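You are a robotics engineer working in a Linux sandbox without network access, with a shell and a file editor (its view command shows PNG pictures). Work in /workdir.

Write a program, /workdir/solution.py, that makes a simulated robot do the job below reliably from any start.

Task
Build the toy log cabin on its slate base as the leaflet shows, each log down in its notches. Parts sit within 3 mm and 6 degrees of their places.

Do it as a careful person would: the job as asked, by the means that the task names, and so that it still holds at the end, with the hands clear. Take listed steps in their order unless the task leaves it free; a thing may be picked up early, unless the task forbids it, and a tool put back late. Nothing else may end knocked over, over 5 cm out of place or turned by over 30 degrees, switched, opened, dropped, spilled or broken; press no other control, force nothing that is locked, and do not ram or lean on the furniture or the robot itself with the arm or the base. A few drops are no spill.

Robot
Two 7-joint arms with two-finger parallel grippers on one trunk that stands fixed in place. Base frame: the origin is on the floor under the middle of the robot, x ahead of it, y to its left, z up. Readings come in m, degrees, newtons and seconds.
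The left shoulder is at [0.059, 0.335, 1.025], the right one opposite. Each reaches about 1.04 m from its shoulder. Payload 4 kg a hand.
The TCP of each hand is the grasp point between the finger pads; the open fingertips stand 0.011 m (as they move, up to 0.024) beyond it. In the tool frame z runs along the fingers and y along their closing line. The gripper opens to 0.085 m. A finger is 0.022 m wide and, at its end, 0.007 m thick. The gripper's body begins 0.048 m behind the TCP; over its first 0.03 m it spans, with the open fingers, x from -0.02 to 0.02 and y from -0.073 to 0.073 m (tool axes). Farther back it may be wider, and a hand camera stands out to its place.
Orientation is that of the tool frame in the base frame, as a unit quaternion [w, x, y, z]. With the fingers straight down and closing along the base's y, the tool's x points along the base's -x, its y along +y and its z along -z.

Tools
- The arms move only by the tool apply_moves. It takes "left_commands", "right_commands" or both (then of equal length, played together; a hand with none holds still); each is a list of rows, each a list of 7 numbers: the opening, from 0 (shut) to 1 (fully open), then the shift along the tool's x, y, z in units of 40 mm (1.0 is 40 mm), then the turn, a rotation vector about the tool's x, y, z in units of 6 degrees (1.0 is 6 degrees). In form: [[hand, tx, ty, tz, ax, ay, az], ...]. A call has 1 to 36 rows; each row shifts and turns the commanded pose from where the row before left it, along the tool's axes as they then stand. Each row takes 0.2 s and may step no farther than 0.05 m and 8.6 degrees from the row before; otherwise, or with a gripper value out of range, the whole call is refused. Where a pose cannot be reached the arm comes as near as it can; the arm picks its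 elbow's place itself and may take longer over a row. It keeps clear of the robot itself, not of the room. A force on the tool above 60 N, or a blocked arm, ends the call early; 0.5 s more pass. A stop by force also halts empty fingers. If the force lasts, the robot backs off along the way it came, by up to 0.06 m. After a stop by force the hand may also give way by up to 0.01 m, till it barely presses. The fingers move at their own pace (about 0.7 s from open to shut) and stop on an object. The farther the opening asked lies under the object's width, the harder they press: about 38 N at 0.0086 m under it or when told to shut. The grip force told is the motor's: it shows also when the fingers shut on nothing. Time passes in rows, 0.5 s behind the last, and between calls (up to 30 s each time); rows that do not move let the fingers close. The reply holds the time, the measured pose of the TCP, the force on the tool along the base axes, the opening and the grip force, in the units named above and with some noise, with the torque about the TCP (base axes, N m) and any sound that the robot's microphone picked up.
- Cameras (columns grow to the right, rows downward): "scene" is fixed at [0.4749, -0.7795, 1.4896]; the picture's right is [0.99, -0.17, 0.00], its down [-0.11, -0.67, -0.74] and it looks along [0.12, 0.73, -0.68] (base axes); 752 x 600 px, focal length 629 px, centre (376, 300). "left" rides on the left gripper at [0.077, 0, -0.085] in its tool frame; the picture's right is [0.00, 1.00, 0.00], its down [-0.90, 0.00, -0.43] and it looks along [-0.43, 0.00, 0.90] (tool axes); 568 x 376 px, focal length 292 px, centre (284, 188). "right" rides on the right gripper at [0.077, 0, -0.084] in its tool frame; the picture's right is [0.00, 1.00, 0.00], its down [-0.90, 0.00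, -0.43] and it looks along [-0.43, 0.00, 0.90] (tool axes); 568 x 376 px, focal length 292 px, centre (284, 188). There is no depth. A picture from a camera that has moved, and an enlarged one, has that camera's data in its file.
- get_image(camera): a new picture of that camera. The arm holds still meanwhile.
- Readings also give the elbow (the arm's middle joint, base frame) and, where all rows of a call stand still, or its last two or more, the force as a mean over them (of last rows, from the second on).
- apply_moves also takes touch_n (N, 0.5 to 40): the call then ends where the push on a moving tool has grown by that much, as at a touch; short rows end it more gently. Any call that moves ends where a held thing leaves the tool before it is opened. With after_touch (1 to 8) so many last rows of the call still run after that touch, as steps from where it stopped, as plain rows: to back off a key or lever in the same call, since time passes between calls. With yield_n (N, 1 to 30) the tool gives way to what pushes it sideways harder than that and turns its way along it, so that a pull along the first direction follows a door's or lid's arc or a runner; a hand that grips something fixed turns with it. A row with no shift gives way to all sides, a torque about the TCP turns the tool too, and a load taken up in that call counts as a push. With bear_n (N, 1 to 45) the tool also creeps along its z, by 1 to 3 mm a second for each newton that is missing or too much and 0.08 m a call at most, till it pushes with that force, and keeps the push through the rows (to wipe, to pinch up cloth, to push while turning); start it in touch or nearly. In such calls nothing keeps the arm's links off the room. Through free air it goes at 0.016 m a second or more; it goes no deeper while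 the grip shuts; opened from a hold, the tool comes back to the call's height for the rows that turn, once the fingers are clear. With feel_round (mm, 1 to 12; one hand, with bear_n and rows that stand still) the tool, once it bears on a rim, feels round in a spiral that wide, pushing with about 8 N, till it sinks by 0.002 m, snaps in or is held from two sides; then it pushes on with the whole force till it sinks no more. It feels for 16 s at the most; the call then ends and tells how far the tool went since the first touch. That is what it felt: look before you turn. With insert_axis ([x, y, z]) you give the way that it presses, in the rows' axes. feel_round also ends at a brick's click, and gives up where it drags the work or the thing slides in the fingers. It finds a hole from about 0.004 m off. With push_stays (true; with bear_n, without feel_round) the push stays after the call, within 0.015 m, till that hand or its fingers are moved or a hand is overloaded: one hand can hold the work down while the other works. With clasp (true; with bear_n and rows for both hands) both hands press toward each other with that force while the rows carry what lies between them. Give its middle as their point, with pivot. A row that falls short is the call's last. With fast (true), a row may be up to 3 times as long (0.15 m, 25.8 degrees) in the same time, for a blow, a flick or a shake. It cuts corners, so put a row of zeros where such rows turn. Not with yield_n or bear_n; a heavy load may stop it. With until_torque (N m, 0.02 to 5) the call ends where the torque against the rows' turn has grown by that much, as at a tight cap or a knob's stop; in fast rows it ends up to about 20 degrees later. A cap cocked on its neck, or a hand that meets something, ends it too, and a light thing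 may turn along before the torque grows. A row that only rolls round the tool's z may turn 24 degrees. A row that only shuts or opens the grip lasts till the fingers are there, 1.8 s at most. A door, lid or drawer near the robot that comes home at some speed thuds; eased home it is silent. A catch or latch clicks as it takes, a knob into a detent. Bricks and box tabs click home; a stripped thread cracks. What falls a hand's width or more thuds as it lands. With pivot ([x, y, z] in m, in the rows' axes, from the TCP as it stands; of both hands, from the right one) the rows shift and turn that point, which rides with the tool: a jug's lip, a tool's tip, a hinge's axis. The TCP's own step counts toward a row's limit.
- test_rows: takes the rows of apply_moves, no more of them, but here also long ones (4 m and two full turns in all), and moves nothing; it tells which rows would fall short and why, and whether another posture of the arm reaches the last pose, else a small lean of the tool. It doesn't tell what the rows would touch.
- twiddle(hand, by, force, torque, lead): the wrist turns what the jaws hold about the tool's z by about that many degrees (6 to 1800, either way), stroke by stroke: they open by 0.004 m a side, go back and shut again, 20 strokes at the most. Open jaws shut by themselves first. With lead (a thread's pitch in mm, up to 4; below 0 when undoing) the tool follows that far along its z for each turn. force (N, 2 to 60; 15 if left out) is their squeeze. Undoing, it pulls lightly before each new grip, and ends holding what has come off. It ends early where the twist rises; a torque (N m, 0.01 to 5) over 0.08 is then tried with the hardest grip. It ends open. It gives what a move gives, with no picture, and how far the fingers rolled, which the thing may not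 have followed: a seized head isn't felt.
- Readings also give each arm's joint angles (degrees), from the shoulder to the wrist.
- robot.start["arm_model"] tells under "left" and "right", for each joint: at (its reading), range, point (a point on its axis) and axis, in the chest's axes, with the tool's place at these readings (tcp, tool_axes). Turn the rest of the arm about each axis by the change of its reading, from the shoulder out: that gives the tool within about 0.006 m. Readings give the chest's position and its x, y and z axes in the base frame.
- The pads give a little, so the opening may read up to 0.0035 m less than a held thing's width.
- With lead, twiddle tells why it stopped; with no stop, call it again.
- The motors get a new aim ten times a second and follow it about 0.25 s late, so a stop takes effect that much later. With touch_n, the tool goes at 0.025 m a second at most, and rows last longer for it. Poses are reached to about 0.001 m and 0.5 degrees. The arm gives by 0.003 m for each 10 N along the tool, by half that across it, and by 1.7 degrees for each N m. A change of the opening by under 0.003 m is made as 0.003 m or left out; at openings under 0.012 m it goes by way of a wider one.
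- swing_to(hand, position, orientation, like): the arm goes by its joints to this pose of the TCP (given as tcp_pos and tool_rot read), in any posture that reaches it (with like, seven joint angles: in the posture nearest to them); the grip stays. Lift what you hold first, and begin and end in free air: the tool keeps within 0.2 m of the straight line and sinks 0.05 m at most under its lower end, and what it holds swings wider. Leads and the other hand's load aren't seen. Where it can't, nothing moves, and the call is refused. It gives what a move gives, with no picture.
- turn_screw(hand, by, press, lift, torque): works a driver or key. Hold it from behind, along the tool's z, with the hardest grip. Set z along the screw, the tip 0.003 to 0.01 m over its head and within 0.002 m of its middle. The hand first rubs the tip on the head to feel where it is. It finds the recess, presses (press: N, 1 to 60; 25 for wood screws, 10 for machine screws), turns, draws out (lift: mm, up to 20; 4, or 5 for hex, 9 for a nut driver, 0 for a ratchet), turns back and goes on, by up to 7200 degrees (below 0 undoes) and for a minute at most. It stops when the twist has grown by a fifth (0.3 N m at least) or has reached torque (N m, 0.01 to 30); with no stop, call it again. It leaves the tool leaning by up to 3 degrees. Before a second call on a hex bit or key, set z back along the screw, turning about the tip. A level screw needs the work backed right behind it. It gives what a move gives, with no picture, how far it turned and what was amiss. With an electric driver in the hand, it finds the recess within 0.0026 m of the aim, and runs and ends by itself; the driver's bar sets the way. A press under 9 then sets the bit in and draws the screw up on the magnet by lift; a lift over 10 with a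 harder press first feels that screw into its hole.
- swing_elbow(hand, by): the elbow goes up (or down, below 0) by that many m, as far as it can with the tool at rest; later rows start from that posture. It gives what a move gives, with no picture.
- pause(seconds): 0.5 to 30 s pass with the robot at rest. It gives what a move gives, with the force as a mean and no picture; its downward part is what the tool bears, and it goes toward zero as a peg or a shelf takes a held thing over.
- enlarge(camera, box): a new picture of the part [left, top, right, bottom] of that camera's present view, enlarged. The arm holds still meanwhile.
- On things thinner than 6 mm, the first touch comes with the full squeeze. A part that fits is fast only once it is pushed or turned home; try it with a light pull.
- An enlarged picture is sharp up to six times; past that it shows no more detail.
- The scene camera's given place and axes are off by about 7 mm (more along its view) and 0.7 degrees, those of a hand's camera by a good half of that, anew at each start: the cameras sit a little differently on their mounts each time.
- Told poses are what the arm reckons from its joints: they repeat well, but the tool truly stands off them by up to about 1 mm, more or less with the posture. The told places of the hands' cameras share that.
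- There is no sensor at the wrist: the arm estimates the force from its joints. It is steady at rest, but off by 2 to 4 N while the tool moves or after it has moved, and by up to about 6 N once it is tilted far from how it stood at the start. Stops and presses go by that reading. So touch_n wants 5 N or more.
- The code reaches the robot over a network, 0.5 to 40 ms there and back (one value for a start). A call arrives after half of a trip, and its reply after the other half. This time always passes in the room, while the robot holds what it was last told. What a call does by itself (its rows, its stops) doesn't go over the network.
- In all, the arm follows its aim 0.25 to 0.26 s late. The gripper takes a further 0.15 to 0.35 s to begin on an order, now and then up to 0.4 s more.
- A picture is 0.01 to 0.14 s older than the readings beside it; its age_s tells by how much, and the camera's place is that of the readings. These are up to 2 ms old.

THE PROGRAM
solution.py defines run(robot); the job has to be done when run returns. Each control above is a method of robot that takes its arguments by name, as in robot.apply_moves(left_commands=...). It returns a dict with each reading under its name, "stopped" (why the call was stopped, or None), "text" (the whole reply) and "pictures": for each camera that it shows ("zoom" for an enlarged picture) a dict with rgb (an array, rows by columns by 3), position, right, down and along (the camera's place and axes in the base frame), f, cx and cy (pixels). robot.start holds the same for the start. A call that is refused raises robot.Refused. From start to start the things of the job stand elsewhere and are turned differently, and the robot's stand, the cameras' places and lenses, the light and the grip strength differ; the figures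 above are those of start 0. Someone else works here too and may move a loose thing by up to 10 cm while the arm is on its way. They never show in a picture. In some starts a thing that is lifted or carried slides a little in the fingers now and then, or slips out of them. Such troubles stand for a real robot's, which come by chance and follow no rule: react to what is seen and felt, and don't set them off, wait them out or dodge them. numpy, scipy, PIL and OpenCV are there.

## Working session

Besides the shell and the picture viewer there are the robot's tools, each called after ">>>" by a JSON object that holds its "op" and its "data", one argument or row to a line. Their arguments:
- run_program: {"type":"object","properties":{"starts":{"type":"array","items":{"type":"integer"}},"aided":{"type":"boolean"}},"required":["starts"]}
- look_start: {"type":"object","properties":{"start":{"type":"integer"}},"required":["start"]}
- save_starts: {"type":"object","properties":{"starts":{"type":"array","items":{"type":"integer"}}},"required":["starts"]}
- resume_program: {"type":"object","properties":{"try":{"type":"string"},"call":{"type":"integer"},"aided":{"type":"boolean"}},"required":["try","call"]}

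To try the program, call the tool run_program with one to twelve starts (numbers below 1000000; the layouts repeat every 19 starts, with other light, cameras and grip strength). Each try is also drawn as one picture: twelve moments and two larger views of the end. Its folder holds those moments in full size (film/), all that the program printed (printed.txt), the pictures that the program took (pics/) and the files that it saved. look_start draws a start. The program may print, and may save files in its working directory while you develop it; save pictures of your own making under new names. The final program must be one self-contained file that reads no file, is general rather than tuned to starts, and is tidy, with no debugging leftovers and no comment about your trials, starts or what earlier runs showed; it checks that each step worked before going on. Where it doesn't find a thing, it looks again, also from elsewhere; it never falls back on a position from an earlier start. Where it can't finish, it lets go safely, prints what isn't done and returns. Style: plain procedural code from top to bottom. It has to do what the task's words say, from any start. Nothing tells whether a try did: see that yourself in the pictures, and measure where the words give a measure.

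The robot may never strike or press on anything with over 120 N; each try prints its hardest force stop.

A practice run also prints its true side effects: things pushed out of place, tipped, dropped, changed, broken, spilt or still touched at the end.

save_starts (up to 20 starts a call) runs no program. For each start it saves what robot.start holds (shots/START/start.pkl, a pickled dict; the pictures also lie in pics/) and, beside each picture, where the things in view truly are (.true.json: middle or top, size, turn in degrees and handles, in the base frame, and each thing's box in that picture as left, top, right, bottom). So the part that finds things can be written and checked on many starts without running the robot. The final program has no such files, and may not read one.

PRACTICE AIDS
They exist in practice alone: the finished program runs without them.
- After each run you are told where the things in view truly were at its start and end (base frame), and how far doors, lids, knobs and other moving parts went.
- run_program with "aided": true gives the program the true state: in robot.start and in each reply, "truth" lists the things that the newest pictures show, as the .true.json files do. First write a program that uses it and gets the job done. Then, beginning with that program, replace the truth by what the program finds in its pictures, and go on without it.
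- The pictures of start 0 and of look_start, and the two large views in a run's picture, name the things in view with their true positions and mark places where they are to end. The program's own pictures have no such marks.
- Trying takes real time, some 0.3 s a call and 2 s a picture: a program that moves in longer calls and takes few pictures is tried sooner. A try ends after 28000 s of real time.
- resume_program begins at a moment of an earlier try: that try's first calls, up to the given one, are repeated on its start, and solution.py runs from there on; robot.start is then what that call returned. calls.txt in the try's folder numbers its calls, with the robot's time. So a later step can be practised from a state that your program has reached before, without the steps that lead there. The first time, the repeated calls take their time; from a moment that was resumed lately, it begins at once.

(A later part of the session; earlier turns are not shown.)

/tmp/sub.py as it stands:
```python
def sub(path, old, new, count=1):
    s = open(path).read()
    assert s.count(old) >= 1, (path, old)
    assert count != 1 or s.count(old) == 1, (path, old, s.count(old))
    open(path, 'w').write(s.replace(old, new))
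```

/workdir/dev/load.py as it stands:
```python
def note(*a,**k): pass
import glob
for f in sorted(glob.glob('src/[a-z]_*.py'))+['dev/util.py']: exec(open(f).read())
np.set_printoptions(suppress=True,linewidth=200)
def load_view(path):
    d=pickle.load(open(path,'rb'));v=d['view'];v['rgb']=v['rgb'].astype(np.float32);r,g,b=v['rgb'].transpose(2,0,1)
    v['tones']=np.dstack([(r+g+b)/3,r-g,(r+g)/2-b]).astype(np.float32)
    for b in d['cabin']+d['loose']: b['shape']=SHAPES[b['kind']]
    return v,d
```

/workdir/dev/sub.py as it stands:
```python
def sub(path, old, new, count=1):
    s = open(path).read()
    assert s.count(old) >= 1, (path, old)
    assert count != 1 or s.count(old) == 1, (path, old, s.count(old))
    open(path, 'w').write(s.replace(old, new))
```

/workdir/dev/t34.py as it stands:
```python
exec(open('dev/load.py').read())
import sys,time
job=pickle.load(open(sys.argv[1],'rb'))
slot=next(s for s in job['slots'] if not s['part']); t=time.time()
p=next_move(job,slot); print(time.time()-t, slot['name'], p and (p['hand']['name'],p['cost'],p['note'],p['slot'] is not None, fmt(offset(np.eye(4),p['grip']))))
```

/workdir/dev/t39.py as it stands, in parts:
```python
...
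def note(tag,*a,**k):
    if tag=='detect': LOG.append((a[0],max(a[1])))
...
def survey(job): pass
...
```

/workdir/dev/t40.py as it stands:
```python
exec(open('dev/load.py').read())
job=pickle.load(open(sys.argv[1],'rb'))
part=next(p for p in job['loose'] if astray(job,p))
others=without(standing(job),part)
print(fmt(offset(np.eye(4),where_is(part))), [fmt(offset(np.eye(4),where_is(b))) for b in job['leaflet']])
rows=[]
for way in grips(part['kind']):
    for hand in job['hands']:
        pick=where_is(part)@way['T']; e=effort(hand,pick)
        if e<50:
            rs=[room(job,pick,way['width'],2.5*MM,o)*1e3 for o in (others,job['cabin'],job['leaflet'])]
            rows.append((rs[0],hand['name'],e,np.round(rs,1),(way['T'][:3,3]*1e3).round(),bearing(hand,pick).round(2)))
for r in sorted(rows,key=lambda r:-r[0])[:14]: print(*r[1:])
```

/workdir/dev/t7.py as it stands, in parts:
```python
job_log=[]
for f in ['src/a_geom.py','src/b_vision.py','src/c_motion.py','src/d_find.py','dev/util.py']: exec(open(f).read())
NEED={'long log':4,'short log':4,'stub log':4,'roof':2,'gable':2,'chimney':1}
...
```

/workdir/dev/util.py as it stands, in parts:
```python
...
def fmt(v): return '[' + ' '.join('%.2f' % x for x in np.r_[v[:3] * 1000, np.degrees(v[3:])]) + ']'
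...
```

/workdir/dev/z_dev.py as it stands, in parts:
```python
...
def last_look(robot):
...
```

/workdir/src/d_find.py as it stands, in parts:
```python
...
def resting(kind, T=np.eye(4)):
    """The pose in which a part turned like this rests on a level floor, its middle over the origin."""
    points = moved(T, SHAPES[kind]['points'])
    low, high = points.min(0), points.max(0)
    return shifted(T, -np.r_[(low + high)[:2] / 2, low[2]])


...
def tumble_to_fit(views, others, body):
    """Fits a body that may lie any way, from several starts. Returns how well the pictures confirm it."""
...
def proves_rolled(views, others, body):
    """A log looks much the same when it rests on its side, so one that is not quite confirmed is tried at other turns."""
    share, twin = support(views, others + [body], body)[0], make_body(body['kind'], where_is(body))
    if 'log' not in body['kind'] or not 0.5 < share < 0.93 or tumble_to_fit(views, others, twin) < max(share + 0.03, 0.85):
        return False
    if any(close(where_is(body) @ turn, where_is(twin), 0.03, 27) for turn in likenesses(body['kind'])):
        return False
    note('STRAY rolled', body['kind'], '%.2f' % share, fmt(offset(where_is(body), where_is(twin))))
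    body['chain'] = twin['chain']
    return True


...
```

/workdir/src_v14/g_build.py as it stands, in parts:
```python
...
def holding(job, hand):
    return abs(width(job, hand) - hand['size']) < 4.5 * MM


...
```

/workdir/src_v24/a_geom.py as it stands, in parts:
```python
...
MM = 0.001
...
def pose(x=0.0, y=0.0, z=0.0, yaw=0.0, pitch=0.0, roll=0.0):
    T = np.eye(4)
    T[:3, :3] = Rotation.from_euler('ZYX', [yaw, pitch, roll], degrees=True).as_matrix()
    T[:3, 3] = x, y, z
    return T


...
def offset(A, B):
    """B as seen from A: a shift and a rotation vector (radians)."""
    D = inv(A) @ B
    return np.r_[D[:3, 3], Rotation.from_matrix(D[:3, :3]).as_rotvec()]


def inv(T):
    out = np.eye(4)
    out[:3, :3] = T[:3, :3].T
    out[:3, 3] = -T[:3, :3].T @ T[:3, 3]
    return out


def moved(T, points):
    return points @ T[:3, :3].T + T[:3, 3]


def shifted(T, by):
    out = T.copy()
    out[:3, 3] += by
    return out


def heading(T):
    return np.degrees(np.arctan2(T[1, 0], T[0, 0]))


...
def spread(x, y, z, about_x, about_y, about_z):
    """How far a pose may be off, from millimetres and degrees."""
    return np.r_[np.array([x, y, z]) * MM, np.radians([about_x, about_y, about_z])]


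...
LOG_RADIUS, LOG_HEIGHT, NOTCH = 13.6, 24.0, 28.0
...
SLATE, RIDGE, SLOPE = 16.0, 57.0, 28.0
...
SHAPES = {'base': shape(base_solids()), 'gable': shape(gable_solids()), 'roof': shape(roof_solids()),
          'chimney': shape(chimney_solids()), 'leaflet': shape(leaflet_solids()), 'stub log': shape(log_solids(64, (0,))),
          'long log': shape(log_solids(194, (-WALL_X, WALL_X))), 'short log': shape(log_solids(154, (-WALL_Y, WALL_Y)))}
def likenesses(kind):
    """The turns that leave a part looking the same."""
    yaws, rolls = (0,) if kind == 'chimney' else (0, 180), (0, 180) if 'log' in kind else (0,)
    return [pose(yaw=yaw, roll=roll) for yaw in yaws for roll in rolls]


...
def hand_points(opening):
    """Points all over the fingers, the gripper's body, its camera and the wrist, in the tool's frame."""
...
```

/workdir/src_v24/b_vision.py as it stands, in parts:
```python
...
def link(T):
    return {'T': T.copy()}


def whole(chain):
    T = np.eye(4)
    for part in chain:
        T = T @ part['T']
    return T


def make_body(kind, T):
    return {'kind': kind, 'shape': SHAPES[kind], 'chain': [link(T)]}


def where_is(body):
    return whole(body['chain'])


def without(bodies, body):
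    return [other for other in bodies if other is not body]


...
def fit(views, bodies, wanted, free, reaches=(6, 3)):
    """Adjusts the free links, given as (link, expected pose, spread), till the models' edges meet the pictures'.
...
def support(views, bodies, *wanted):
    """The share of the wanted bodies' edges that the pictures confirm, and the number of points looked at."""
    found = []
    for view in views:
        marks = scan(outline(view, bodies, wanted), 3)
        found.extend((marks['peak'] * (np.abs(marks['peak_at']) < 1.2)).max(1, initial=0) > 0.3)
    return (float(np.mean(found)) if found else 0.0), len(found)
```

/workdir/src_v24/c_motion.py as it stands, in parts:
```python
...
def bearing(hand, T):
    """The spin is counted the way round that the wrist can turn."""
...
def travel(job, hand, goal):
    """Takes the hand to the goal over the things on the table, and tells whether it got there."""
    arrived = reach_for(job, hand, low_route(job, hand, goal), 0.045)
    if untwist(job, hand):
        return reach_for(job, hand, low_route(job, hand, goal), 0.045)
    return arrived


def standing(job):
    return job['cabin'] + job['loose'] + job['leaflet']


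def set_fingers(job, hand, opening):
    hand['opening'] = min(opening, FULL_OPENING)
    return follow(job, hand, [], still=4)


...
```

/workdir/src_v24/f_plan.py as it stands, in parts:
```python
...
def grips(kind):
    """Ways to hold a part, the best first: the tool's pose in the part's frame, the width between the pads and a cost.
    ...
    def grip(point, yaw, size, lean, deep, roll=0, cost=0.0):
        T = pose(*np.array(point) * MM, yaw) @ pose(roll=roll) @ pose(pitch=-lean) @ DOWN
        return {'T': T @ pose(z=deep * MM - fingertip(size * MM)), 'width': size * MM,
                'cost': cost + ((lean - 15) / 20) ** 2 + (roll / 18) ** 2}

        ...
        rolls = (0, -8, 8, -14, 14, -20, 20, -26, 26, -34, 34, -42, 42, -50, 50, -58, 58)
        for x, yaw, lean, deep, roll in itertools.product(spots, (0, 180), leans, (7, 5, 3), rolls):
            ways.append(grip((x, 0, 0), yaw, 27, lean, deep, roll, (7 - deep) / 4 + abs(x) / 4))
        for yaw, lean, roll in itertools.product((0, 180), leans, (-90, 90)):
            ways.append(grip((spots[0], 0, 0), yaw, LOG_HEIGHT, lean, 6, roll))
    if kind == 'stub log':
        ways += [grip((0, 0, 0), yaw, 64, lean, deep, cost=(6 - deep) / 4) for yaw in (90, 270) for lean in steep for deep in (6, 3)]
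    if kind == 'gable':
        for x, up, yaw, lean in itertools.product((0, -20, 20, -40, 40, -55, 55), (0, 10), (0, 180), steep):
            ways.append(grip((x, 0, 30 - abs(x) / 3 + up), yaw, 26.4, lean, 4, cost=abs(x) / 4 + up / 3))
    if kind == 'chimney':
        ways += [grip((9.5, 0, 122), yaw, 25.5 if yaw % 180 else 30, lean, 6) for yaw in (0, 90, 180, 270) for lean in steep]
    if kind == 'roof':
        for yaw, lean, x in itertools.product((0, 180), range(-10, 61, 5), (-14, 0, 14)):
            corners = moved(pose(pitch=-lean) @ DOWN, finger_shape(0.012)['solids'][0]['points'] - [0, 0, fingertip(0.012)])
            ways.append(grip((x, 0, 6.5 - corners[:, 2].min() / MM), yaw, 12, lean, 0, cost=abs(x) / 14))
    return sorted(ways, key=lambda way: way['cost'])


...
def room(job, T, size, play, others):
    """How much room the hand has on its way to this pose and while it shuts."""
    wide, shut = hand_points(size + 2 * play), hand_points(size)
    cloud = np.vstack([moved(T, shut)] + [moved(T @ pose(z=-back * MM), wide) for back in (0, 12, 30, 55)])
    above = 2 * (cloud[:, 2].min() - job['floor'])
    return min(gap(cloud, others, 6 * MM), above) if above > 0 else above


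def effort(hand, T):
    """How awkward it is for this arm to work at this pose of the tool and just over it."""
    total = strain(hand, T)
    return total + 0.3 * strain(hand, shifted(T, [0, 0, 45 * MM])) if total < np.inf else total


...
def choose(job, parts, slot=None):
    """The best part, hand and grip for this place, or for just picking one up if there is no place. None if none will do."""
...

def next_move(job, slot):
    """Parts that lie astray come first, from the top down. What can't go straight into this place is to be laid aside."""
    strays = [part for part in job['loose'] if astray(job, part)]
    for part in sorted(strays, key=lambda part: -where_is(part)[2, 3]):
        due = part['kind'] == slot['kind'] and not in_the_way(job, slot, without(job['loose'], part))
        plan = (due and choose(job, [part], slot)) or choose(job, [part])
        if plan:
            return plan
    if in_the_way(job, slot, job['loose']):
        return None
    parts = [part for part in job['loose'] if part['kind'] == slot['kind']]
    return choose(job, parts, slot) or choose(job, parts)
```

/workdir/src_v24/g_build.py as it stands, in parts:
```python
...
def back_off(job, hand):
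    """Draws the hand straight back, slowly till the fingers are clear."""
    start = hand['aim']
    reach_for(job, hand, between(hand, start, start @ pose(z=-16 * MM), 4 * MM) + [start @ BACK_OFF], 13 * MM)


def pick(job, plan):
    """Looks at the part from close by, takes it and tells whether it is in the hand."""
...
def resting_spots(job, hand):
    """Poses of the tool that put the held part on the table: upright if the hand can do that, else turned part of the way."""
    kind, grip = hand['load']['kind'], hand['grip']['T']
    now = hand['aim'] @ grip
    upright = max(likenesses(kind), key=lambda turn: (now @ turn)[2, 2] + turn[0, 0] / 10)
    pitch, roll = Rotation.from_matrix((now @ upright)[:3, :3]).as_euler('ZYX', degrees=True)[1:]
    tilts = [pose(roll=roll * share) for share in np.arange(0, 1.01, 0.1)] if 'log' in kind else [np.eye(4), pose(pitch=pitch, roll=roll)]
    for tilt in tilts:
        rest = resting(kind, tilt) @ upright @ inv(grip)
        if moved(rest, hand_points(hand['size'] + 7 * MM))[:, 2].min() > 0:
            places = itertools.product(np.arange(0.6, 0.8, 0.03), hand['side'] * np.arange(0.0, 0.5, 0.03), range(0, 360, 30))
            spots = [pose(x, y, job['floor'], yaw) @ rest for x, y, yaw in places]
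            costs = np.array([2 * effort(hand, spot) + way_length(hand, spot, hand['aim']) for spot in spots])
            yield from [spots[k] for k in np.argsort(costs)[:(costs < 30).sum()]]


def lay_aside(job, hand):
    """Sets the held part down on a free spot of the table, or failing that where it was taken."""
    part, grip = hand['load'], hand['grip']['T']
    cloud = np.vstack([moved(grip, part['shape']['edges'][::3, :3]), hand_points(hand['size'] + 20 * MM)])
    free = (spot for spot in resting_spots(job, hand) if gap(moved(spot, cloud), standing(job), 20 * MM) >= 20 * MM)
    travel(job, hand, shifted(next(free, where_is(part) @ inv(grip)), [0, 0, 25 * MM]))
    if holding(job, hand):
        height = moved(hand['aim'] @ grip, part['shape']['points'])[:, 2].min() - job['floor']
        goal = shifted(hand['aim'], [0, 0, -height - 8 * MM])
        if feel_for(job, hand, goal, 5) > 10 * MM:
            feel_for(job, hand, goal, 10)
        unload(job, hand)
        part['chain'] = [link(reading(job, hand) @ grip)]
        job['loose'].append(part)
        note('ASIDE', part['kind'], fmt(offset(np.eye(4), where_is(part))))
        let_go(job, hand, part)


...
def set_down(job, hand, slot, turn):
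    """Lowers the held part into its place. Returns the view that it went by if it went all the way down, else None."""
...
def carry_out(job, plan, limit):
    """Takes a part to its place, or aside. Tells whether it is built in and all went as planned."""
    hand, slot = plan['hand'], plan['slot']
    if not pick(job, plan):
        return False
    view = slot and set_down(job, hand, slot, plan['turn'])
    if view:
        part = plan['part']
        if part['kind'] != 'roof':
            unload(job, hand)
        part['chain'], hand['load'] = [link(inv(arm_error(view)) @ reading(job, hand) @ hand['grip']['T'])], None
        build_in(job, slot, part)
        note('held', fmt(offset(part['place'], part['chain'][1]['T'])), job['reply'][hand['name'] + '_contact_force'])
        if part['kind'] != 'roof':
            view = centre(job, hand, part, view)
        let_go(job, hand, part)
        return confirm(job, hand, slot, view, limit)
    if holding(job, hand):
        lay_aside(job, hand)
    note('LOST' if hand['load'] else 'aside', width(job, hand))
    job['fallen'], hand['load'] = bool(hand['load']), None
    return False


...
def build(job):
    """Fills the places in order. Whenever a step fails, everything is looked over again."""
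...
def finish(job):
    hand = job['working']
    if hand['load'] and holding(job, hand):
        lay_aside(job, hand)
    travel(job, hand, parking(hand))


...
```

```bash
cd /workdir && sed -i 's/(0, -20, 20, -40, 40, -55, 55), (0, 10)/(0, -20, 20, -40, 40, -55, 55, -68, 68), (0, 10)/' src/f_plan.py && python3 dev/t40.py runs/028_start57/state0270.pkl | head -8; python3 dev/t34.py runs/028_start57/state0270.pkl;  sed -n '/ 381 PLAN/,/ 690 /p' runs/028_start52/notes.txt | grep -v '~check\|~detect\|~final\|~wrist' | cut -c1-170 | awk 'NR<200' | grep -v ' slide ' | head -70
```

```text
[736.13 -58.07 760.97 12.27 0.45 157.72] ['[902.44 93.56 740.16 0.00 0.00 5.00]']
right 0.6424248931503036 [4.9 4.9 6. ] [-58.  -0.  34.] [  0.79  -0.08   0.79  19.27  -9.69 -21.35]
right 1.6333271805249905 [4.9 4.9 6. ] [-58.   0.  34.] [  0.79  -0.08   0.79  19.27  -9.69 158.65]
right 0.3289513702260768 [2.9 2.9 6. ] [-58.  -0.  24.] [  0.79  -0.08   0.78  19.27  -9.69 -21.35]
right 1.3198536576007638 [2.9 2.9 6. ] [-58.   0.  24.] [  0.79  -0.08   0.78  19.27  -9.69 158.65]
left 3.049448800886101 [-0.1 -0.1  6. ] [59. -0. 33.] [  0.69  -0.04   0.8   56.7  -23.82 -20.55]
right 0.0 [-0.1 -0.1  6. ] [59. -0. 33.] [  0.69  -0.04   0.8   56.7  -23.82 -20.55]
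right 1.0273069030412572 [-0.1 -0.1  6. ] [59.  0. 33.] [  0.69  -0.04   0.8   56.7  -23.82 159.45]
1.3206846714019775 right gable ('right', np.float64(22.118925641131106), (array([5.2, 3.9, 6. ]), array([  0.79,  -0.08,   0.79,  19.27,  -9.69, -21.35]), array([  0.76,  -0.01,   0.85,  29.52,  -5.37, -10.31])), True, '[-58.10 -0.00 34.48 -0.00 -150.00 -0.00]')
 381 PLAN upper right short log right 1.7 [5.5 6.  6. ] [  0.54  -0.25   0.77   3.21 -19.74 -80.76] [ 0.7   0.01  0.82 20.    0.25  0.72]  
 391 pre 0.84 tool [-0.6 -0.2 0.5 0.0 0.1 0.1] part [-0.0 0.0 0.1 0.0 -0.0 0.1] #41
 397 grip 0.0267 [-2.8, 1.7, 1.1] [0.2 0.7 -0.3 0.2 0.2 -0.1] 
 399 stopped stopped in row 9 (right hand): the held thing left the tool; the commanded pose is now the measured one 
 399 LOST 0.0 
 450 survey {} 0.7402 
 450 ~STATE upper right short log call 231
 450 PLAN upper right short log right 8.6 [2. 3. 4.] [  0.63  -0.19   0.77  12.06  -4.25 -58.39] [0.72 0.   0.82 9.93 8.04 0.01]  
 473 pre 0.83 tool [-0.6 -0.6 0.4 0.0 0.0 -0.0] part [-0.1 0.0 0.2 0.0 0.0 -0.0] #42
 479 grip 0.0264 [-0.5, -0.7, 1.5] [0.0 0.8 0.1 -0.3 -0.1 0.2] 
 483 load 1 0.82 0.96 tool [-1.0 -0.9 0.2 -0.1 -0.1 0.0] grip [0.2 -0.1 0.7 0.6 0.0 -0.5] #43
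 486 ~short [0.2 0.5 0.7 -0.2 -0.5 0.2] [13.6, 68.0, -41.5, 41.9, 38.5, 66.8, -40.2] 
 487 ~short [0.2 0.3 0.5 -0.2 -0.5 0.2] [13.6, 68.0, -41.5, 41.9, 38.5, 66.8, -40.2] 
 488 ~short [0.1 -0.6 -0.5 -0.2 -0.5 0.2] [13.7, 68.0, -41.5, 41.9, 38.4, 66.9, -40.3] 
 488 ready [-0.2  0.5 10.8] [13.7, 68.0, -41.5, 41.9, 38.4, 66.9, -40.3] 
 489 ~stopped stopped in row 3 (right hand): the force on the tool changed by as much as was asked; the commanded pose now lies on the row's line, as far along as the too
 489 touch [-0.5  0.7  5.3] [-0.5, -0.8, 1.5] 
 509 AGAIN 
 511 load 1 0.79 0.96 tool [-0.8 -0.9 0.2 -0.2 -0.1 0.0] grip [0.0 0.0 -0.0 -0.2 -0.1 0.1] #44
 513 ready [-0.5 -0.2 10.1] [13.7, 67.4, -40.2, 42.9, 37.3, 65.9, -40.2] 
 515 ~stopped stopped in row 3 (right hand): the force on the tool changed by as much as was asked; the commanded pose now lies on the row's line, as far along as the too
 515 touch [0.1 0.1 5.3] [0.1, -0.9, 1.1] 
 534 AGAIN 
 536 load 1 0.81 0.96 tool [-0.6 -0.9 0.8 -0.2 -0.1 -0.0] grip [0.0 -0.0 -0.1 0.1 0.0 0.1] #45
 538 ready [-0.4 -0.3  9.7] [14.3, 67.3, -38.7, 42.2, 36.2, 66.0, -40.3] 
 539 ~stopped stopped in row 3 (right hand): the force on the tool changed by as much as was asked; the commanded pose now lies on the row's line, as far along as the too
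 539 touch [0.2 0.3 4.7] [-0.8, 0.1, 1.9] 
 559 AGAIN 
 567 ~stopped stopped in row 7 (right hand): the force on the tool changed by as much as was asked; the commanded pose now lies on the row's line, as far along as the too
 568 ~stopped stopped in row 3 (right hand): the force on the tool changed by as much as was asked; the commanded pose now lies on the row's line, as far along as the too
 569 ASIDE short log [598.8 -210.7 754.6 0.0 0.2 119.9] 
 573 aside 0.0397 
 624 survey {} 0.7402 
 624 ~STATE upper right short log call 328
 624 PLAN upper right short log right 1.3 [5.7 6.  6. ] [  0.6   -0.2    0.77   9.86 -17.46 -60.05] [ 0.7   0.01  0.82 20.    0.25  0.72]  
 640 pre 0.90 tool [-0.7 -0.3 0.4 0.0 0.0 0.0] part [-0.0 -0.1 0.1 -0.0 -0.0 0.1] #46
 646 grip 0.0267 [-0.3, 0.2, 3.1] [0.2 0.9 -0.2 -0.1 -0.2 -0.1] 
 650 load 1 0.96 0.97 tool [-0.5 -0.8 0.3 -0.0 -0.1 -0.1] grip [0.0 -0.0 -0.7 2.0 0.1 0.1] #47
 652 ~short [-0.2 0.3 0.5 -0.1 -0.4 -0.1] [17.9, 59.8, -32.7, 60.2, 46.8, 54.4, -56.4] 
 653 ready [-0.2 -0.5 10.2] [17.9, 59.8, -32.7, 60.1, 46.8, 54.5, -56.3] 
 654 ~stopped stopped in row 3 (right hand): the force on the tool changed by as much as was asked; the commanded pose now lies on the row's line, as far along as the too
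 654 touch [ 0.4 -0.2  0.3] [0.4, 0.2, 3.1] 
 655 held [-1.4 1.0 0.3 0.2 -0.3 -0.1] [0.6, 0.3, 3.0] 
 655 seated 0.97 [-1.4 0.9 0.3 -0.0 0.1 -0.1] [0.6, 0.3, 3.0] #48
 657 centre 0.97 [-0.1 0.6 0.3 -0.0 0.1 -0.2] [0.5, 0.7, 1.6] #49
 662 seat upper right short log [0.1 -0.7 0.0 -0.0 -0.1 -0.2] worst 0.57 
 662 confirm 0.92 #50
 662 ~STATE top back long log call 345
 662 PLAN top back long log left 2.3 [4.6 5.6 6. ] [  0.8    0.43   0.77  28.65  -8.89 -17.24] [  0.75   0.08   0.83   0.38 -30.   -89.28]  
 667 short [0.4 -2.0 -2.9 -0.3 -0.3 -0.0] [-61.7, 12.7, -56.3, 102.8, 11.0, 55.7, 2.3] 
 672 pre 0.88 tool [0.5 -0.1 -0.4 -0.1 0.0 0.0] part [-0.0 0.0 0.2 0.0 0.0 0.0] #51
 678 grip 0.0267 [-3.9, 1.9, 1.0] [0.5 -0.3 -0.1 -0.0 -0.1 0.1] 
 683 load 1 0.93 0.97 tool [0.7 0.7 0.3 -0.0 0.1 0.0] grip [-0.6 -0.1 -1.1 -1.7 0.3 -0.0] #52
 685 ready [ 0.  -0.4  9.8] [-3.1, 77.6, -61.9, 30.3, 31.5, 77.6, 69.6] 
 686 touch [-0.5 -0.1 -0.6] [-2.3, 1.0, 5.1] 
 687 held [0.1 -0.2 -0.5 0.2 0.1 -0.2] [-2.7, 1.4, 4.5] 
 687 seated 0.94 [0.5 -0.3 -0.1 0.0 -0.0 -0.2] [-2.7, 1.4, 4.5] #53
 692 seat top back long log [-0.6 0.3 0.1 0.1 0.0 -0.1] worst 0.53 
 692 confirm 0.93 #54
 692 ~STATE top front long log call 361
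 692 PLAN top front long log left 1.7 [6. 6. 6.] [ 0.77  0.35  0.77 19.96 -1.32 -3.78] [  0.66   0.08   0.83   0.25 -20.   -89.28]  
 697 pre 0.90 tool [0.1 -0.9 -0.7 -0.3 -0.0 -0.0] part [0.0 0.1 0.3 -0.0 -0.0 0.0] #55
 703 grip 0.0267 [-1.6, 1.2, 2.3] [0.3 0.3 0.5 -0.0 -0.0 -0.0] 
 708 load 1 0.94 0.93 tool [0.6 0.4 0.0 0.0 0.1 -0.0] grip [-0.2 -0.0 -0.3 -0.3 -0.0 -0.1] #56
 710 ~short [0.1 -0.2 0.7 -0.1 0.1 -0.1] [-8.7, 66.8, -60.2, 62.1, 38.6, 64.5, 51.5] 
 712 ready [0.3 0.2 9.7] [-8.7, 66.8, -60.2, 62.1, 38.6, 64.5, 51.5] 
 713 touch [-0.1 -0.1 -0.1] [-2.3, 0.8, 4.5] 
 714 held [-0.1 -0.2 0.0 0.1 0.1 -0.1] [-1.6, 0.8, 2.0] 
 714 seated 0.93 [0.5 -0.2 -0.0 0.0 -0.0 -0.1] [-1.6, 0.8, 2.0] #57
 718 seat top front long log [-0.4 0.3 0.0 -0.0 0.0 -0.2] worst 0.52 
```

```bash
cd /workdir && python3 -c "
from PIL import Image
ims=[Image.open('runs/028_start52/v%03d.jpg'%k) for k in (42,43,46,47)]
w,h=ims[0].size
M=Image.new('RGB',(2*w,2*h))
for k,i in enumerate(ims): M.paste(i,(k%2*w,k//2*h))
M.save('dev/m.png')"; sed -n '/ 489 touch/,/ 509 AGAIN/p' runs/028_start52/notes.txt
```

```text
 489 touch [-0.5  0.7  5.3] [-0.5, -0.8, 1.5] 
 492 slide [0.1 0.8 5. ] [-0.6, 0.3, 4.6] 
 493 slide [-0.4 -0.7  4.8] [-0.6, 0.8, 4.3] 
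 494 slide [-0.2 -1.8  4.9] [-0.2, 0.6, 4.0] 
 496 slide [-0.1 -1.9  4.9] [0.1, -0.2, 4.1] 
 497 slide [ 0.2 -1.2  4.8] [0.0, -1.6, 4.5] 
 499 slide [1.1 0.3 5. ] [-0.1, -1.9, 4.8] 
 500 slide [0.1 2.9 4.9] [0.4, -2.3, 3.9] 
 502 slide [-0.9  2.4  5. ] [0.5, -0.1, 3.5] 
 504 slide [-1.3  0.2  4.9] [-0.6, 0.0, 3.5] 
 505 slide [-1.8 -0.2  4.9] [0.9, 0.8, 3.7] 
 506 slide [-0.9 -0.4  5.1] [-1.0, 0.5, 3.9] 
 507 slide [-0.4 -0.4  5. ] [-0.9, 0.1, 4.0] 
 508 slide [ 1.4 -0.1  5. ] [-1.3, -0.3, 4.8] 
 509 slide [2.8 0.  4.9] [-1.1, 0.3, 5.2] 
 509 AGAIN 
```

View /workdir/dev/m.png

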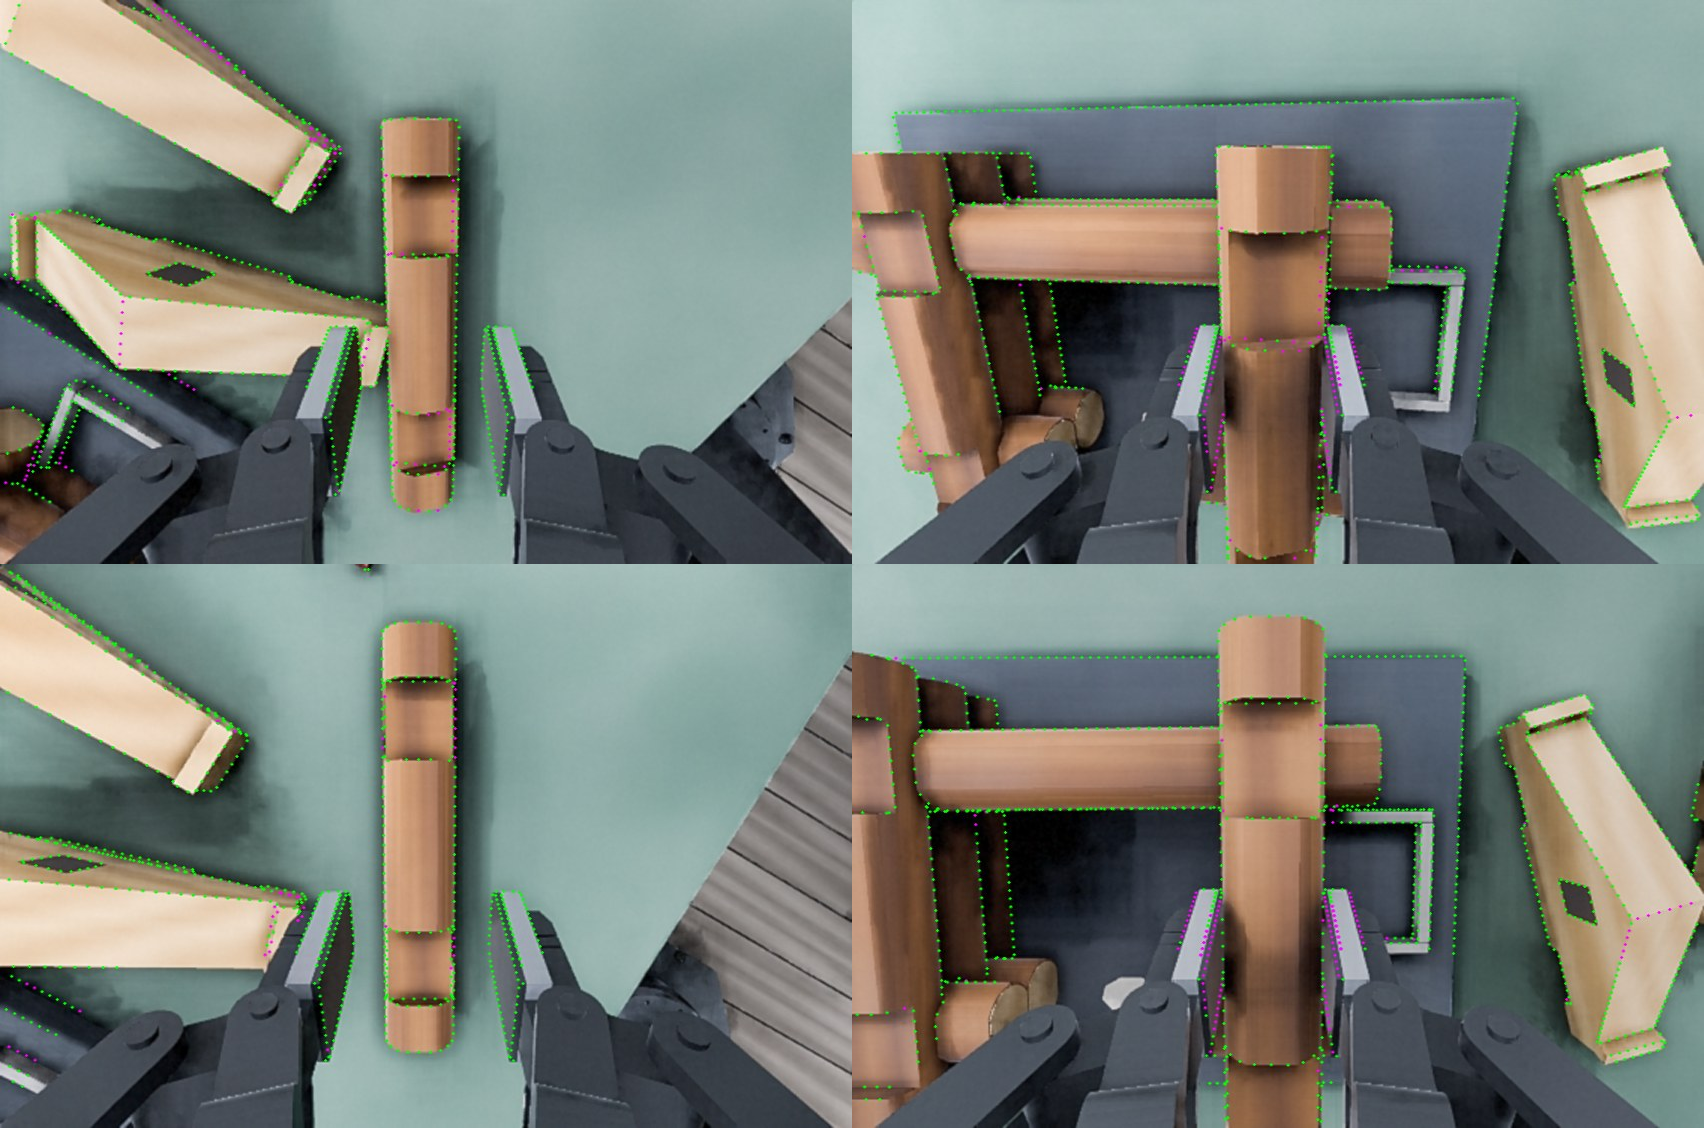

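```bash
cd /workdir && cat > dev/t41.py <<'E'
exec(open('dev/load.py').read())
v,d=load_view(sys.argv[1])
for b in d['leaflet']: b['shape']=SHAPES['leaflet']
C=whole(v['chain'])
logs=[b for b in d['loose'] if 'log' in b['kind']]
tool=v['chain'][0]['T']
part=min(logs,key=lambda b:np.linalg.norm(where_is(b)[:3,3]-(tool@pose(z=0.06))[:3,3]))
others=without(d['cabin']+d['loose'],part)
print(part['kind'],support([v],others+[part],part))
T=where_is(part)
for roll in range(-90,90,15):
    b=make_body(part['kind'],T@pose(roll=roll)); st=where_is(b)
    fit([v],others+[b],[b],[(b['chain'][0],st,spread(8,6,6,12,6,6))],(12,7,4,2))
    print(roll,'%.2f %d'%support([v],others+[b],b),fmt(offset(T,where_is(b))))
E
python3 dev/t41.py runs/028_start52/v042.pkl
```

```text
short log (0.8342541436464088, 181)
-90 0.86 157 [-0.08 0.14 0.61 -47.03 0.41 0.11]
-75 0.89 159 [0.02 0.10 0.08 -39.05 0.12 -0.03]
-60 0.89 160 [-0.00 0.07 -0.09 -37.97 0.00 -0.04]
-45 0.99 162 [0.03 0.03 0.02 -24.87 0.07 -0.03]
-30 0.99 163 [0.04 0.03 -0.02 -24.53 0.03 -0.03]
-15 0.99 163 [0.04 0.04 -0.03 -24.23 0.03 -0.03]
0 0.99 163 [0.04 0.04 -0.02 -23.94 0.04 -0.03]
15 0.99 163 [-0.04 0.15 0.25 -21.50 0.18 0.01]
30 0.81 160 [-0.03 0.01 -0.23 16.53 0.18 -0.08]
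45 0.80 157 [-0.02 0.00 0.51 26.41 0.01 -0.06]
60 0.80 155 [-0.03 -0.01 0.45 27.25 0.17 -0.12]
75 0.69 160 [-0.10 -0.12 0.43 56.99 0.40 -0.36]
```

```bash
cd /workdir && cat > dev/t42.py <<'E'
exec(open('dev/load.py').read())
import re
for run in sys.argv[1:]:
    plan=''
    for l in open(run+'/notes.txt'):
        w=l.split()
        if w[1]=='PLAN': plan=l
        if w[1]!='pre' or 'log' not in plan or not 0.5<float(w[2])<0.93: continue
        v,d=load_view(run+'/v%03d.pkl'%int(w[-1][1:]))
        tool=v['chain'][0]['T']
        part=min([b for b in d['loose'] if 'log' in b['kind']],key=lambda b:np.linalg.norm(where_is(b)[:3,3]-(tool@pose(z=0.06))[:3,3]))
        others=without(d['cabin']+d['loose'],part); twin=make_body(part['kind'],where_is(part))
        s0=support([v],others+[part],part)[0]; s1=tumble_to_fit([v],others,twin)
        ang=min(np.degrees(np.linalg.norm(offset(where_is(part)@t,where_is(twin))[3:])) for t in likenesses(part['kind']))
        print(run[5:],w[-1],part['kind'][:4],'%.2f %.2f %.1f'%(s0,s1-s0,ang),flush=True)
E
(python3 dev/t42.py runs/024_* > dev/a.txt & python3 dev/t42.py runs/028_* > dev/b.txt; wait); cat dev/a.txt dev/b.txt | wc -l;  cat dev/a.txt dev/b.txt | sort -k6 -n -r | head -20; echo; cat dev/a.txt dev/b.txt | sort -k5 -n -r | head -8
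```

```text
149
024_start45 #30 stub 0.87 0.02 31.6
028_start52 #42 shor 0.83 0.16 24.5
024_start40 #31 stub 0.91 0.01 17.4
024_start47 #9 stub 0.90 0.00 16.9
024_start43 #42 shor 0.81 0.06 10.0
024_start45 #38 shor 0.89 0.04 9.1
024_start45 #17 shor 0.92 0.02 8.7
024_start47 #31 stub 0.91 0.06 8.4
028_start58 #37 shor 0.86 0.06 8.2
024_start49 #36 shor 0.84 0.07 8.2
024_start38 #36 shor 0.81 0.07 8.0
028_start58 #17 shor 0.88 0.06 7.8
024_start41 #43 long 0.85 0.05 7.7
024_start49 #13 shor 0.87 0.05 7.6
024_start45 #9 stub 0.90 0.06 7.5
024_start42 #36 shor 0.82 0.05 7.5
028_start58 #29 stub 0.90 0.06 7.4
028_start51 #14 shor 0.87 0.04 7.4
024_start45 #13 shor 0.89 0.04 7.3
024_start41 #47 long 0.90 0.05 7.3

028_start50 #1 long 0.53 0.20 6.3
028_start52 #42 shor 0.83 0.16 24.5
028_start58 #47 long 0.87 0.10 5.7
024_start42 #40 shor 0.88 0.10 2.6
028_start59 #38 shor 0.83 0.09 6.3
024_start41 #38 shor 0.86 0.09 5.6
028_start52 #55 long 0.90 0.08 5.2
028_start56 #39 shor 0.89 0.07 3.6
```

```bash
cd /workdir && python3 - <<'E'
exec(open('dev/sub.py').read())
p='src/d_find.py'
sub(p,"< max(share + 0.03, 0.85)","< max(share + 0.04, 0.85)")
sub(p,"where_is(twin), 0.03, 27)","where_is(twin), 0.03, 15)")
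E
cat dev/drop.sh dev/x_drop.py; for r in runs/01[469]_* runs/020_* runs/024_* runs/028_*; do awk -v r=$r '$2=="PLAN"{p=$3" "$4" "$5" "$6} /held thing left/{print r, p, $6}' $r/notes.txt 2>/dev/null; done
```

```text
#!/bin/bash
# drop.sh seed most chances
cd /workdir; ./build.sh; (echo "SEED, MOST, CHANCE = $1, $2, $3"; cat dev/x_drop.py) >> solution.py
_travel = travel
DROPS = {'rng': None, 'n': 0, 'last': None}
def travel(job, hand, goal):
    if DROPS['rng'] is None: DROPS['rng'] = np.random.default_rng(SEED + int(np.asarray(job['robot'].start['pictures']['left']['rgb'], int).sum()))
    rng = DROPS['rng']
    near = hand['load'] and np.linalg.norm((goal - hand['aim'])[:2, 3]) < 0.1
    if not hand['load'] or near or DROPS['n'] >= MOST or DROPS['last'] is hand['load'] or rng.random() > CHANCE.get(hand['load']['kind'], CHANCE['log']):
        DROPS['last'] = hand['load']
        return _travel(job, hand, goal)
    route = low_route(job, hand, goal); k = int(rng.integers(2, len(route) + 1)); DROPS['n'] += 1
    path = [hand['aim']]
    for g in route[:k + 2]: path += between(hand, path[-1], g, 0.045)
    path += path[-1:] * 4
    ch = np.array([offset(A, B) for A, B in zip(path, path[1:])])[:36]
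    rows = np.c_[np.zeros(len(ch)), ch[:, :3] / 0.04, np.degrees(ch[:, 3:]) / 6]
    rows[max(1, len(rows) - 7):, 0] = min(1, (hand['size'] + 0.012) / 0.085)
    job['reply'] = job['robot'].apply_moves(**{hand['name'] + '_commands': rows.tolist()}); hand['aim'] = path[len(rows)]
    note('LOST test', hand['load']['kind'], k, len(route), bearing(hand, hand['aim']).round(2))
    follow(job, hand, [shifted(hand['aim'], [0, 0, 0.03])]) if False else None
    hand['opening'] = min(0.085, hand['size'] + 0.012); job['reply'] = job['robot'].pause(seconds=0.5)
    return False
runs/014_start13 lower back long log 4
runs/014_start5 upper back long log 11
runs/016_start11 top back long log 4
runs/016_start11 right gable right 0.8 5
runs/016_start12 right gable right 0.9 8
runs/016_start13 top front long log 11
runs/016_start16 upper right short log 6
runs/020_start28 top back long log 7
runs/020_start28 stone chimney right 2.0 8
runs/024_start41 upper right short log 11
runs/024_start41 top front long log 14
runs/024_start43 top front long log 5
runs/028_start50 lower left short log 4
runs/028_start51 lower back long log 8
runs/028_start52 upper right short log 9
runs/028_start53 upper left short log 7
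runs/028_start53 top back long log 7
runs/028_start56 stone chimney right 1.8 5
runs/028_start57 left gable right 4.8 9
runs/028_start58 top front long log 5
```

```bash
cd /workdir && cat dev/resume.py dev/x_after.py; grep STATE runs/028_start59/notes.txt | tail -6;  grep STATE runs/028_start61/notes.txt | tail -6
```

```text
# usage: resume.py run call [body.py] -> solution.py that goes on from that state
import sys, base64, zlib, glob
blob=base64.b64encode(zlib.compress(open('runs/%s/state%04d.pkl'%(sys.argv[1],int(sys.argv[2])),'rb').read())).decode()
src=''.join(open(f).read() for f in sorted(glob.glob('src/[a-z]_*.py'))+['dev/z_dev.py'])
src+='\nimport base64,zlib\nJOB=pickle.loads(zlib.decompress(base64.b64decode(%r)))\n'%blob
src+='''
def go(job):
    build(job); finish(job); last_look(job['robot'])
def run(robot):
    job=JOB; job['robot']=Spy(robot); job['reply']=robot.start; NOTES['job']=job; NOTES['calls']=%d
    go(job)
    note('END', 'cpu %%.0f' %% time.process_time())
'''%int(sys.argv[2])
if len(sys.argv)>3: src+=open(sys.argv[3]).read()
compile(src,'s','exec'); open('solution.py','w').write(src)
def go(job):
    for hand in job['hands']:
        hand['aim'] = reading(job, hand); hand['load'] = None
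    job['working'] = max(job['hands'], key=lambda h: -abs(h['aim'][1, 3]))
    survey(job)
    if ONLY: return
    build(job); finish(job); last_look(job['robot'])
ONLY = True
 371 ~STATE top front long log call 199
 399 ~STATE left gable call 215
 429 ~STATE right gable call 232
 452 ~STATE stone chimney call 246
 482 ~STATE back roof call 265
 510 ~STATE front roof call 279
 375 ~STATE top front long log call 195
 403 ~STATE left gable call 211
 435 ~STATE right gable call 230
 459 ~STATE stone chimney call 245
 489 ~STATE back roof call 264
 517 ~STATE front roof call 278
```

```bash
cd /workdir && python3 - <<'E'
exec(open('dev/sub.py').read())
p='src/f_plan.py'
sub(p,"""cost=abs(x) / 4 + up / 3))
""","""cost=abs(x) / 4 + up / 3))
        for yaw, lean, roll in itertools.product((0, 180), range(-40, 41, 10), (-90, 90)):
            ways.append(grip((0, 0, RIDGE / 2), yaw, RIDGE, lean, 0, roll, abs(lean) / 4))
""")
p='src/g_build.py'
sub(p,'''def lay_aside(job, hand):
    """Sets the held part down on a free spot of the table, or failing that where it was taken."""
''','''def perches(job, hand):
    """A gable that lay on its side is held with a finger under its foot. Let go tilted across the top logs, it rights itself."""
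    if hand['load']['kind'] == 'gable' and hand['size'] == RIDGE * MM:
        for yaw, side in itertools.product((-90, 90), (-1, 1)):
            tilt = pose(0, side * 12 * MM, 3 * LOG_HEIGHT * MM, roll=side * 30) @ pose(0, side * 13.2 * MM, -6 * MM)
            spot = where_is(job['cabin'][0]) @ pose(yaw=yaw) @ tilt @ inv(hand['grip']['T'])
            if effort(hand, spot) < 12 and room(job, spot, hand['size'], 3.5 * MM, standing(job)) > 1 * MM:
                yield spot


def lay_aside(job, hand):
    """Sets the held part down on a free spot, or failing that where it was taken."""
''')
sub(p,'''    travel(job, hand, shifted(next(free, where_is(part) @ inv(grip)), [0, 0, 25 * MM]))
    if holding(job, hand):
        height = moved(hand['aim'] @ grip, part['shape']['points'])[:, 2].min() - job['floor']
        goal = shifted(hand['aim'], [0, 0, -height - 8 * MM])
''','''    spot = next(itertools.chain(perches(job, hand), free), where_is(part) @ inv(grip))
    travel(job, hand, shifted(spot, [0, 0, 25 * MM]))
    if holding(job, hand):
        goal = shifted(hand['aim'], [0, 0, spot[2, 3] - hand['aim'][2, 3] - 8 * MM])
''')
E
cat > dev/t43.py <<'E'
exec(open('dev/load.py').read())
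for f in sys.argv[1:]:
    job=pickle.load(open(f,'rb')); print(f,fmt(offset(np.eye(4),where_is(job['cabin'][0]))))
    part=next(p for p in job['loose'] if p['kind']=='gable'); job['loose']=without(job['loose'],part)
    for hand in job['hands'][1:]:
      for way in grips('gable'):
        if way['width']>0.05 and way['cost']<33:
            hand.update(load=part,size=way['width'],grip=link(inv(way['T'])))
            out=[]
            for yaw, side in itertools.product((-90, 90), (-1, 1)):
                tilt = pose(0, side * 12 * MM, 3 * LOG_HEIGHT * MM, roll=side * 30) @ pose(0, side * 13.2 * MM, -6 * MM)
                spot = where_is(job['cabin'][0]) @ pose(yaw=yaw) @ tilt @ inv(hand['grip']['T'])
                if effort(hand,spot)<99: out.append(('%.1f %.1f'%(effort(hand,spot),1e3*room(job, spot, hand['size'], 3.5 * MM, standing(job))),bearing(hand,spot).round(2)))
            print(hand['name'],'%.1f'%way['cost'],out,len(list(perches(job,hand))))
E
python3 dev/t43.py runs/028_start59/state0232.pkl runs/028_start53/$(grep 'STATE left gable' runs/028_start53/notes.txt | awk '{printf "state%04d.pkl",$NF}')
```

```text
runs/028_start59/state0232.pkl [710.50 61.12 756.46 -0.00 -0.00 -96.12]
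right 25.6 [] 0
right 25.6 [('0.1 6.0', array([ 0.71,  0.03,  0.86,  6.39, 59.66, -6.12]))] 1
right 25.6 [] 0
right 25.6 [('0.1 6.0', array([ 0.71,  0.03,  0.86,  6.39, 59.66, -6.12]))] 1
right 27.6 [] 0
right 27.6 [('0.1 3.4', array([  0.7 ,   0.03,   0.86,  18.32,  57.66, -11.9 ]))] 1
right 27.6 [] 0
right 27.6 [('0.1 3.4', array([  0.7 ,   0.03,   0.86,  18.32,  57.66, -11.9 ]))] 1
right 29.1 [] 0
right 29.1 [('0.1 4.7', array([ 0.71,  0.03,  0.86, -5.69, 60.23, -0.33]))] 1
right 29.1 [] 0
right 29.1 [('0.1 4.7', array([ 0.71,  0.03,  0.86, -5.69, 60.23, -0.33]))] 1
right 30.1 [] 0
right 30.1 [('2.4 -4.5', array([  0.7 ,   0.03,   0.86,  29.96,  54.25, -17.74]))] 0
right 30.1 [] 0
right 30.1 [('2.4 -4.5', array([  0.7 ,   0.03,   0.86,  29.96,  54.25, -17.74]))] 0
runs/028_start53/state0292.pkl [755.70 24.72 756.08 -0.00 -0.00 -88.40]
right 25.6 [] 0
right 25.6 [('0.9 6.0', array([ 0.76, -0.  ,  0.86, -1.67, 59.98,  1.6 ]))] 1
right 25.6 [] 0
right 25.6 [('0.9 6.0', array([ 0.76, -0.  ,  0.86, -1.67, 59.98,  1.6 ]))] 1
right 27.6 [] 0
right 27.6 [('0.0 4.2', array([ 0.75, -0.  ,  0.86, 10.41, 59.6 , -4.19]))] 1
right 27.6 [] 0
right 27.6 [('0.0 4.2', array([ 0.75, -0.  ,  0.86, 10.41, 59.6 , -4.19]))] 1
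right 29.1 [] 0
right 29.1 [] 0
right 29.1 [] 0
right 29.1 [] 0
right 30.1 [] 0
right 30.1 [('0.0 -4.0', array([  0.75,  -0.  ,   0.86,  22.41,  57.78, -10.03]))] 0
right 30.1 [] 0
right 30.1 [('0.0 -4.0', array([  0.75,  -0.  ,   0.86,  22.41,  57.78, -10.03]))] 0
```

```bash
cd /workdir && python3 - <<'E'
exec(open('dev/sub.py').read())
import re
p='src/g_build.py'
s=open(p).read()
a=s.index('def perches'); b=s.index('def lay_aside')
open(p,'w').write(s[:a]+s[b:])
sub(p,'''def lay_aside(job, hand):
    """Sets the held part down on a free spot, or failing that where it was taken."""
''','''def lay_aside(job, hand, wanted=()):
    """Sets the held part down in a wanted pose, else on a free spot of the table, else where it was taken."""
''')
sub(p,"next(itertools.chain(perches(job, hand), free), where_is(part) @ inv(grip))","next(itertools.chain([T @ inv(grip) for T in wanted], free), where_is(part) @ inv(grip))")
sub(p,'''    """Poses of the tool that put the held part on the table: upright if the hand can do that, else turned part of the way."""
''','''    """Poses of the tool that put the held part on the table: upright if the hand can do that, else turned part of the way.

    A gable that stays on its side is laid with its ridge toward the other arm, which is the way to take it to a perch."""
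''')
sub(p,'''            yield from [spots[k]''','''            costs += [2 * hand['side'] * (spot @ grip)[1, 2] * (kind == 'gable') for spot in spots]
            yield from [spots[k]''')
sub(p,"    view = slot and set_down(job, hand, slot, plan['turn'])\n","""    perch = [where_is(job['cabin'][0]) @ slot['T'] @ plan['turn']] if slot and slot['kind'] == 'perch' else []
    view = slot and not perch and set_down(job, hand, slot, plan['turn'])
""")
sub(p,"""    if holding(job, hand):
        lay_aside(job, hand)
    note('LOST'""","""    if holding(job, hand):
        lay_aside(job, hand, perch)
    note('LOST'""")
p='src/f_plan.py'
sub(p,'''def next_move(job, slot):''','''def perches(job, part):
    """A gable that lies on its side is held with a finger under its foot. Let go tilted across the top logs, it rights itself."""
    walls = all(slot['part'] for slot in job['slots'] if 'log' in slot['kind'])
    tilt = pose(0, 12 * MM, 3 * LOG_HEIGHT * MM, roll=30) @ pose(0, 13.2 * MM, -6 * MM)
    lying = part['kind'] == 'gable' and abs(where_is(part)[2, 1]) > 0.7
    return [{'kind': 'perch', 'T': pose(yaw=yaw) @ tilt} for yaw in (-90, 90) if walls and lying]


def next_move(job, slot):''')
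sub(p,'''        plan = (due and choose(job, [part], slot)) or choose(job, [part])
        if plan:
            return plan
''','''        for aim in [slot] * due + perches(job, part) + [None]:
            plan = choose(job, [part], aim)
            if plan:
                return plan
''')
E
cat > dev/x_lay.py <<'E'

def lay_flat(job, kind, tilt, spot):
    """practice only: tips a part over on the table"""
    part = min([p for p in job['loose'] if p['kind'] == kind], key=lambda p: where_is(p)[0, 3])
    plan = choose(job, [part]); hand = plan['hand']
    assert pick(job, plan)
    grip = hand['grip']['T']
    T = tilt @ pose(yaw=heading(where_is(part))) if kind != 'gable' else tilt @ pose(yaw=(heading(where_is(part)) + 90) % 180 - 90)
    if kind == 'gable' and abs(heading(where_is(part))) > 90: T = T @ pose(yaw=180)
    goal = pose(*spot[:2], job['floor'], spot[2]) @ resting(kind, T) @ inv(grip)
    low = moved(goal, hand_points(0.06))[:, 2].min() - job['floor']
    travel(job, hand, shifted(goal, [0, 0, max(0.002, 0.003 - low)]))
    set_fingers(job, hand, hand['size'] + 0.03); hand['load'] = None; back_off(job, hand)
    note('LOST test', kind)
def go(job):
    key = round(where_is(job['cabin'][0])[0, 3] * 1000)
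    for kind, tilt, spot in LAY:
        lay_flat(job, kind, tilt, spot)
    survey(job)
    build(job); finish(job); last_look(job['robot'])
E
(cat dev/x_lay.py; echo "LAY=[('gable',pose(roll=48),(0.66,-0.17,0))]") > dev/x_tmp.py; python3 dev/resume.py 028_start59 232 dev/x_tmp.py
```

```text
(no output)
```

>>> {"op": "resume_program", "data": {
  "try": "028_start59",
  "call": 232
}}

```text
start 59: the program ran to its end; ended at 1340 s after 389 calls; force stops 0; side effects: none; picture: runs/029_start59/film.png
truly, at the start (base frame, m): slate base middle [0.709, 0.046, 0.754], turned -96.0 degrees; long log middle [0.812, 0.434, 0.752], turned 0.0 degrees; stub log middle [0.539, 0.178, 0.752], turned -83.0 degrees; stub log middle [0.533, 0.081, 0.752], turned -94.0 degrees; short log middle [0.557, 0.318, 0.752], turned -88.0 degrees; short log middle [0.61, 0.308, 0.752], turned -93.0 degrees; long log middle [0.79, 0.353, 0.752], turned 12.0 degrees; stub log middle [0.552, -0.001, 0.752], turned -81.0 degrees; stub log middle [0.545, -0.093, 0.752], turned -82.0 degrees; short log middle [0.529, -0.254, 0.752], turned -86.0 degrees; short log middle [0.614, -0.253, 0.752], turned -96.0 degrees; long log middle [0.756, 0.276, 0.752], turned 4.0 degrees; long log middle [0.759, 0.22, 0.752], turned -1.0 degrees; gable middle [0.791, -0.13, 0.768], turned -6.0 degrees; gable middle [0.769, -0.227, 0.768], turned 3.0 degrees; chimney middle [0.564, -0.446, 0.811], turned 9.0 degrees
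truly, at the end (base frame, m): slate base middle [0.709, 0.046, 0.754], turned -96.0 degrees; long log middle [0.666, 0.065, 0.816], turned -96.0 degrees; short log middle [0.718, 0.125, 0.804], turned -6.0 degrees; short log middle [0.718, 0.125, 0.78], turned -6.0 degrees; long log middle [0.756, 0.056, 0.816], turned -96.0 degrees; stub log middle [0.66, 0.001, 0.792], turned -96.0 degrees; stub log middle [0.659, 0.001, 0.768], turned -96.0 degrees; short log middle [0.705, -0.004, 0.804], turned -6.0 degrees; short log middle [0.704, -0.004, 0.78], turned 174.0 degrees; long log middle [0.756, 0.056, 0.792], turned -96.0 degrees; long log middle [0.756, 0.056, 0.768], turned -96.0 degrees; gable middle [0.718, 0.125, 0.844], turned -6.0 degrees; gable middle [0.705, -0.004, 0.844], turned 174.0 degrees; chimney middle [0.7, -0.041, 0.827], turned -96.0 degrees; roof panel middle [0.672, 0.064, 0.861], turned -96.0 degrees; roof panel middle [0.751, 0.056, 0.861], turned -96.0 degrees
```

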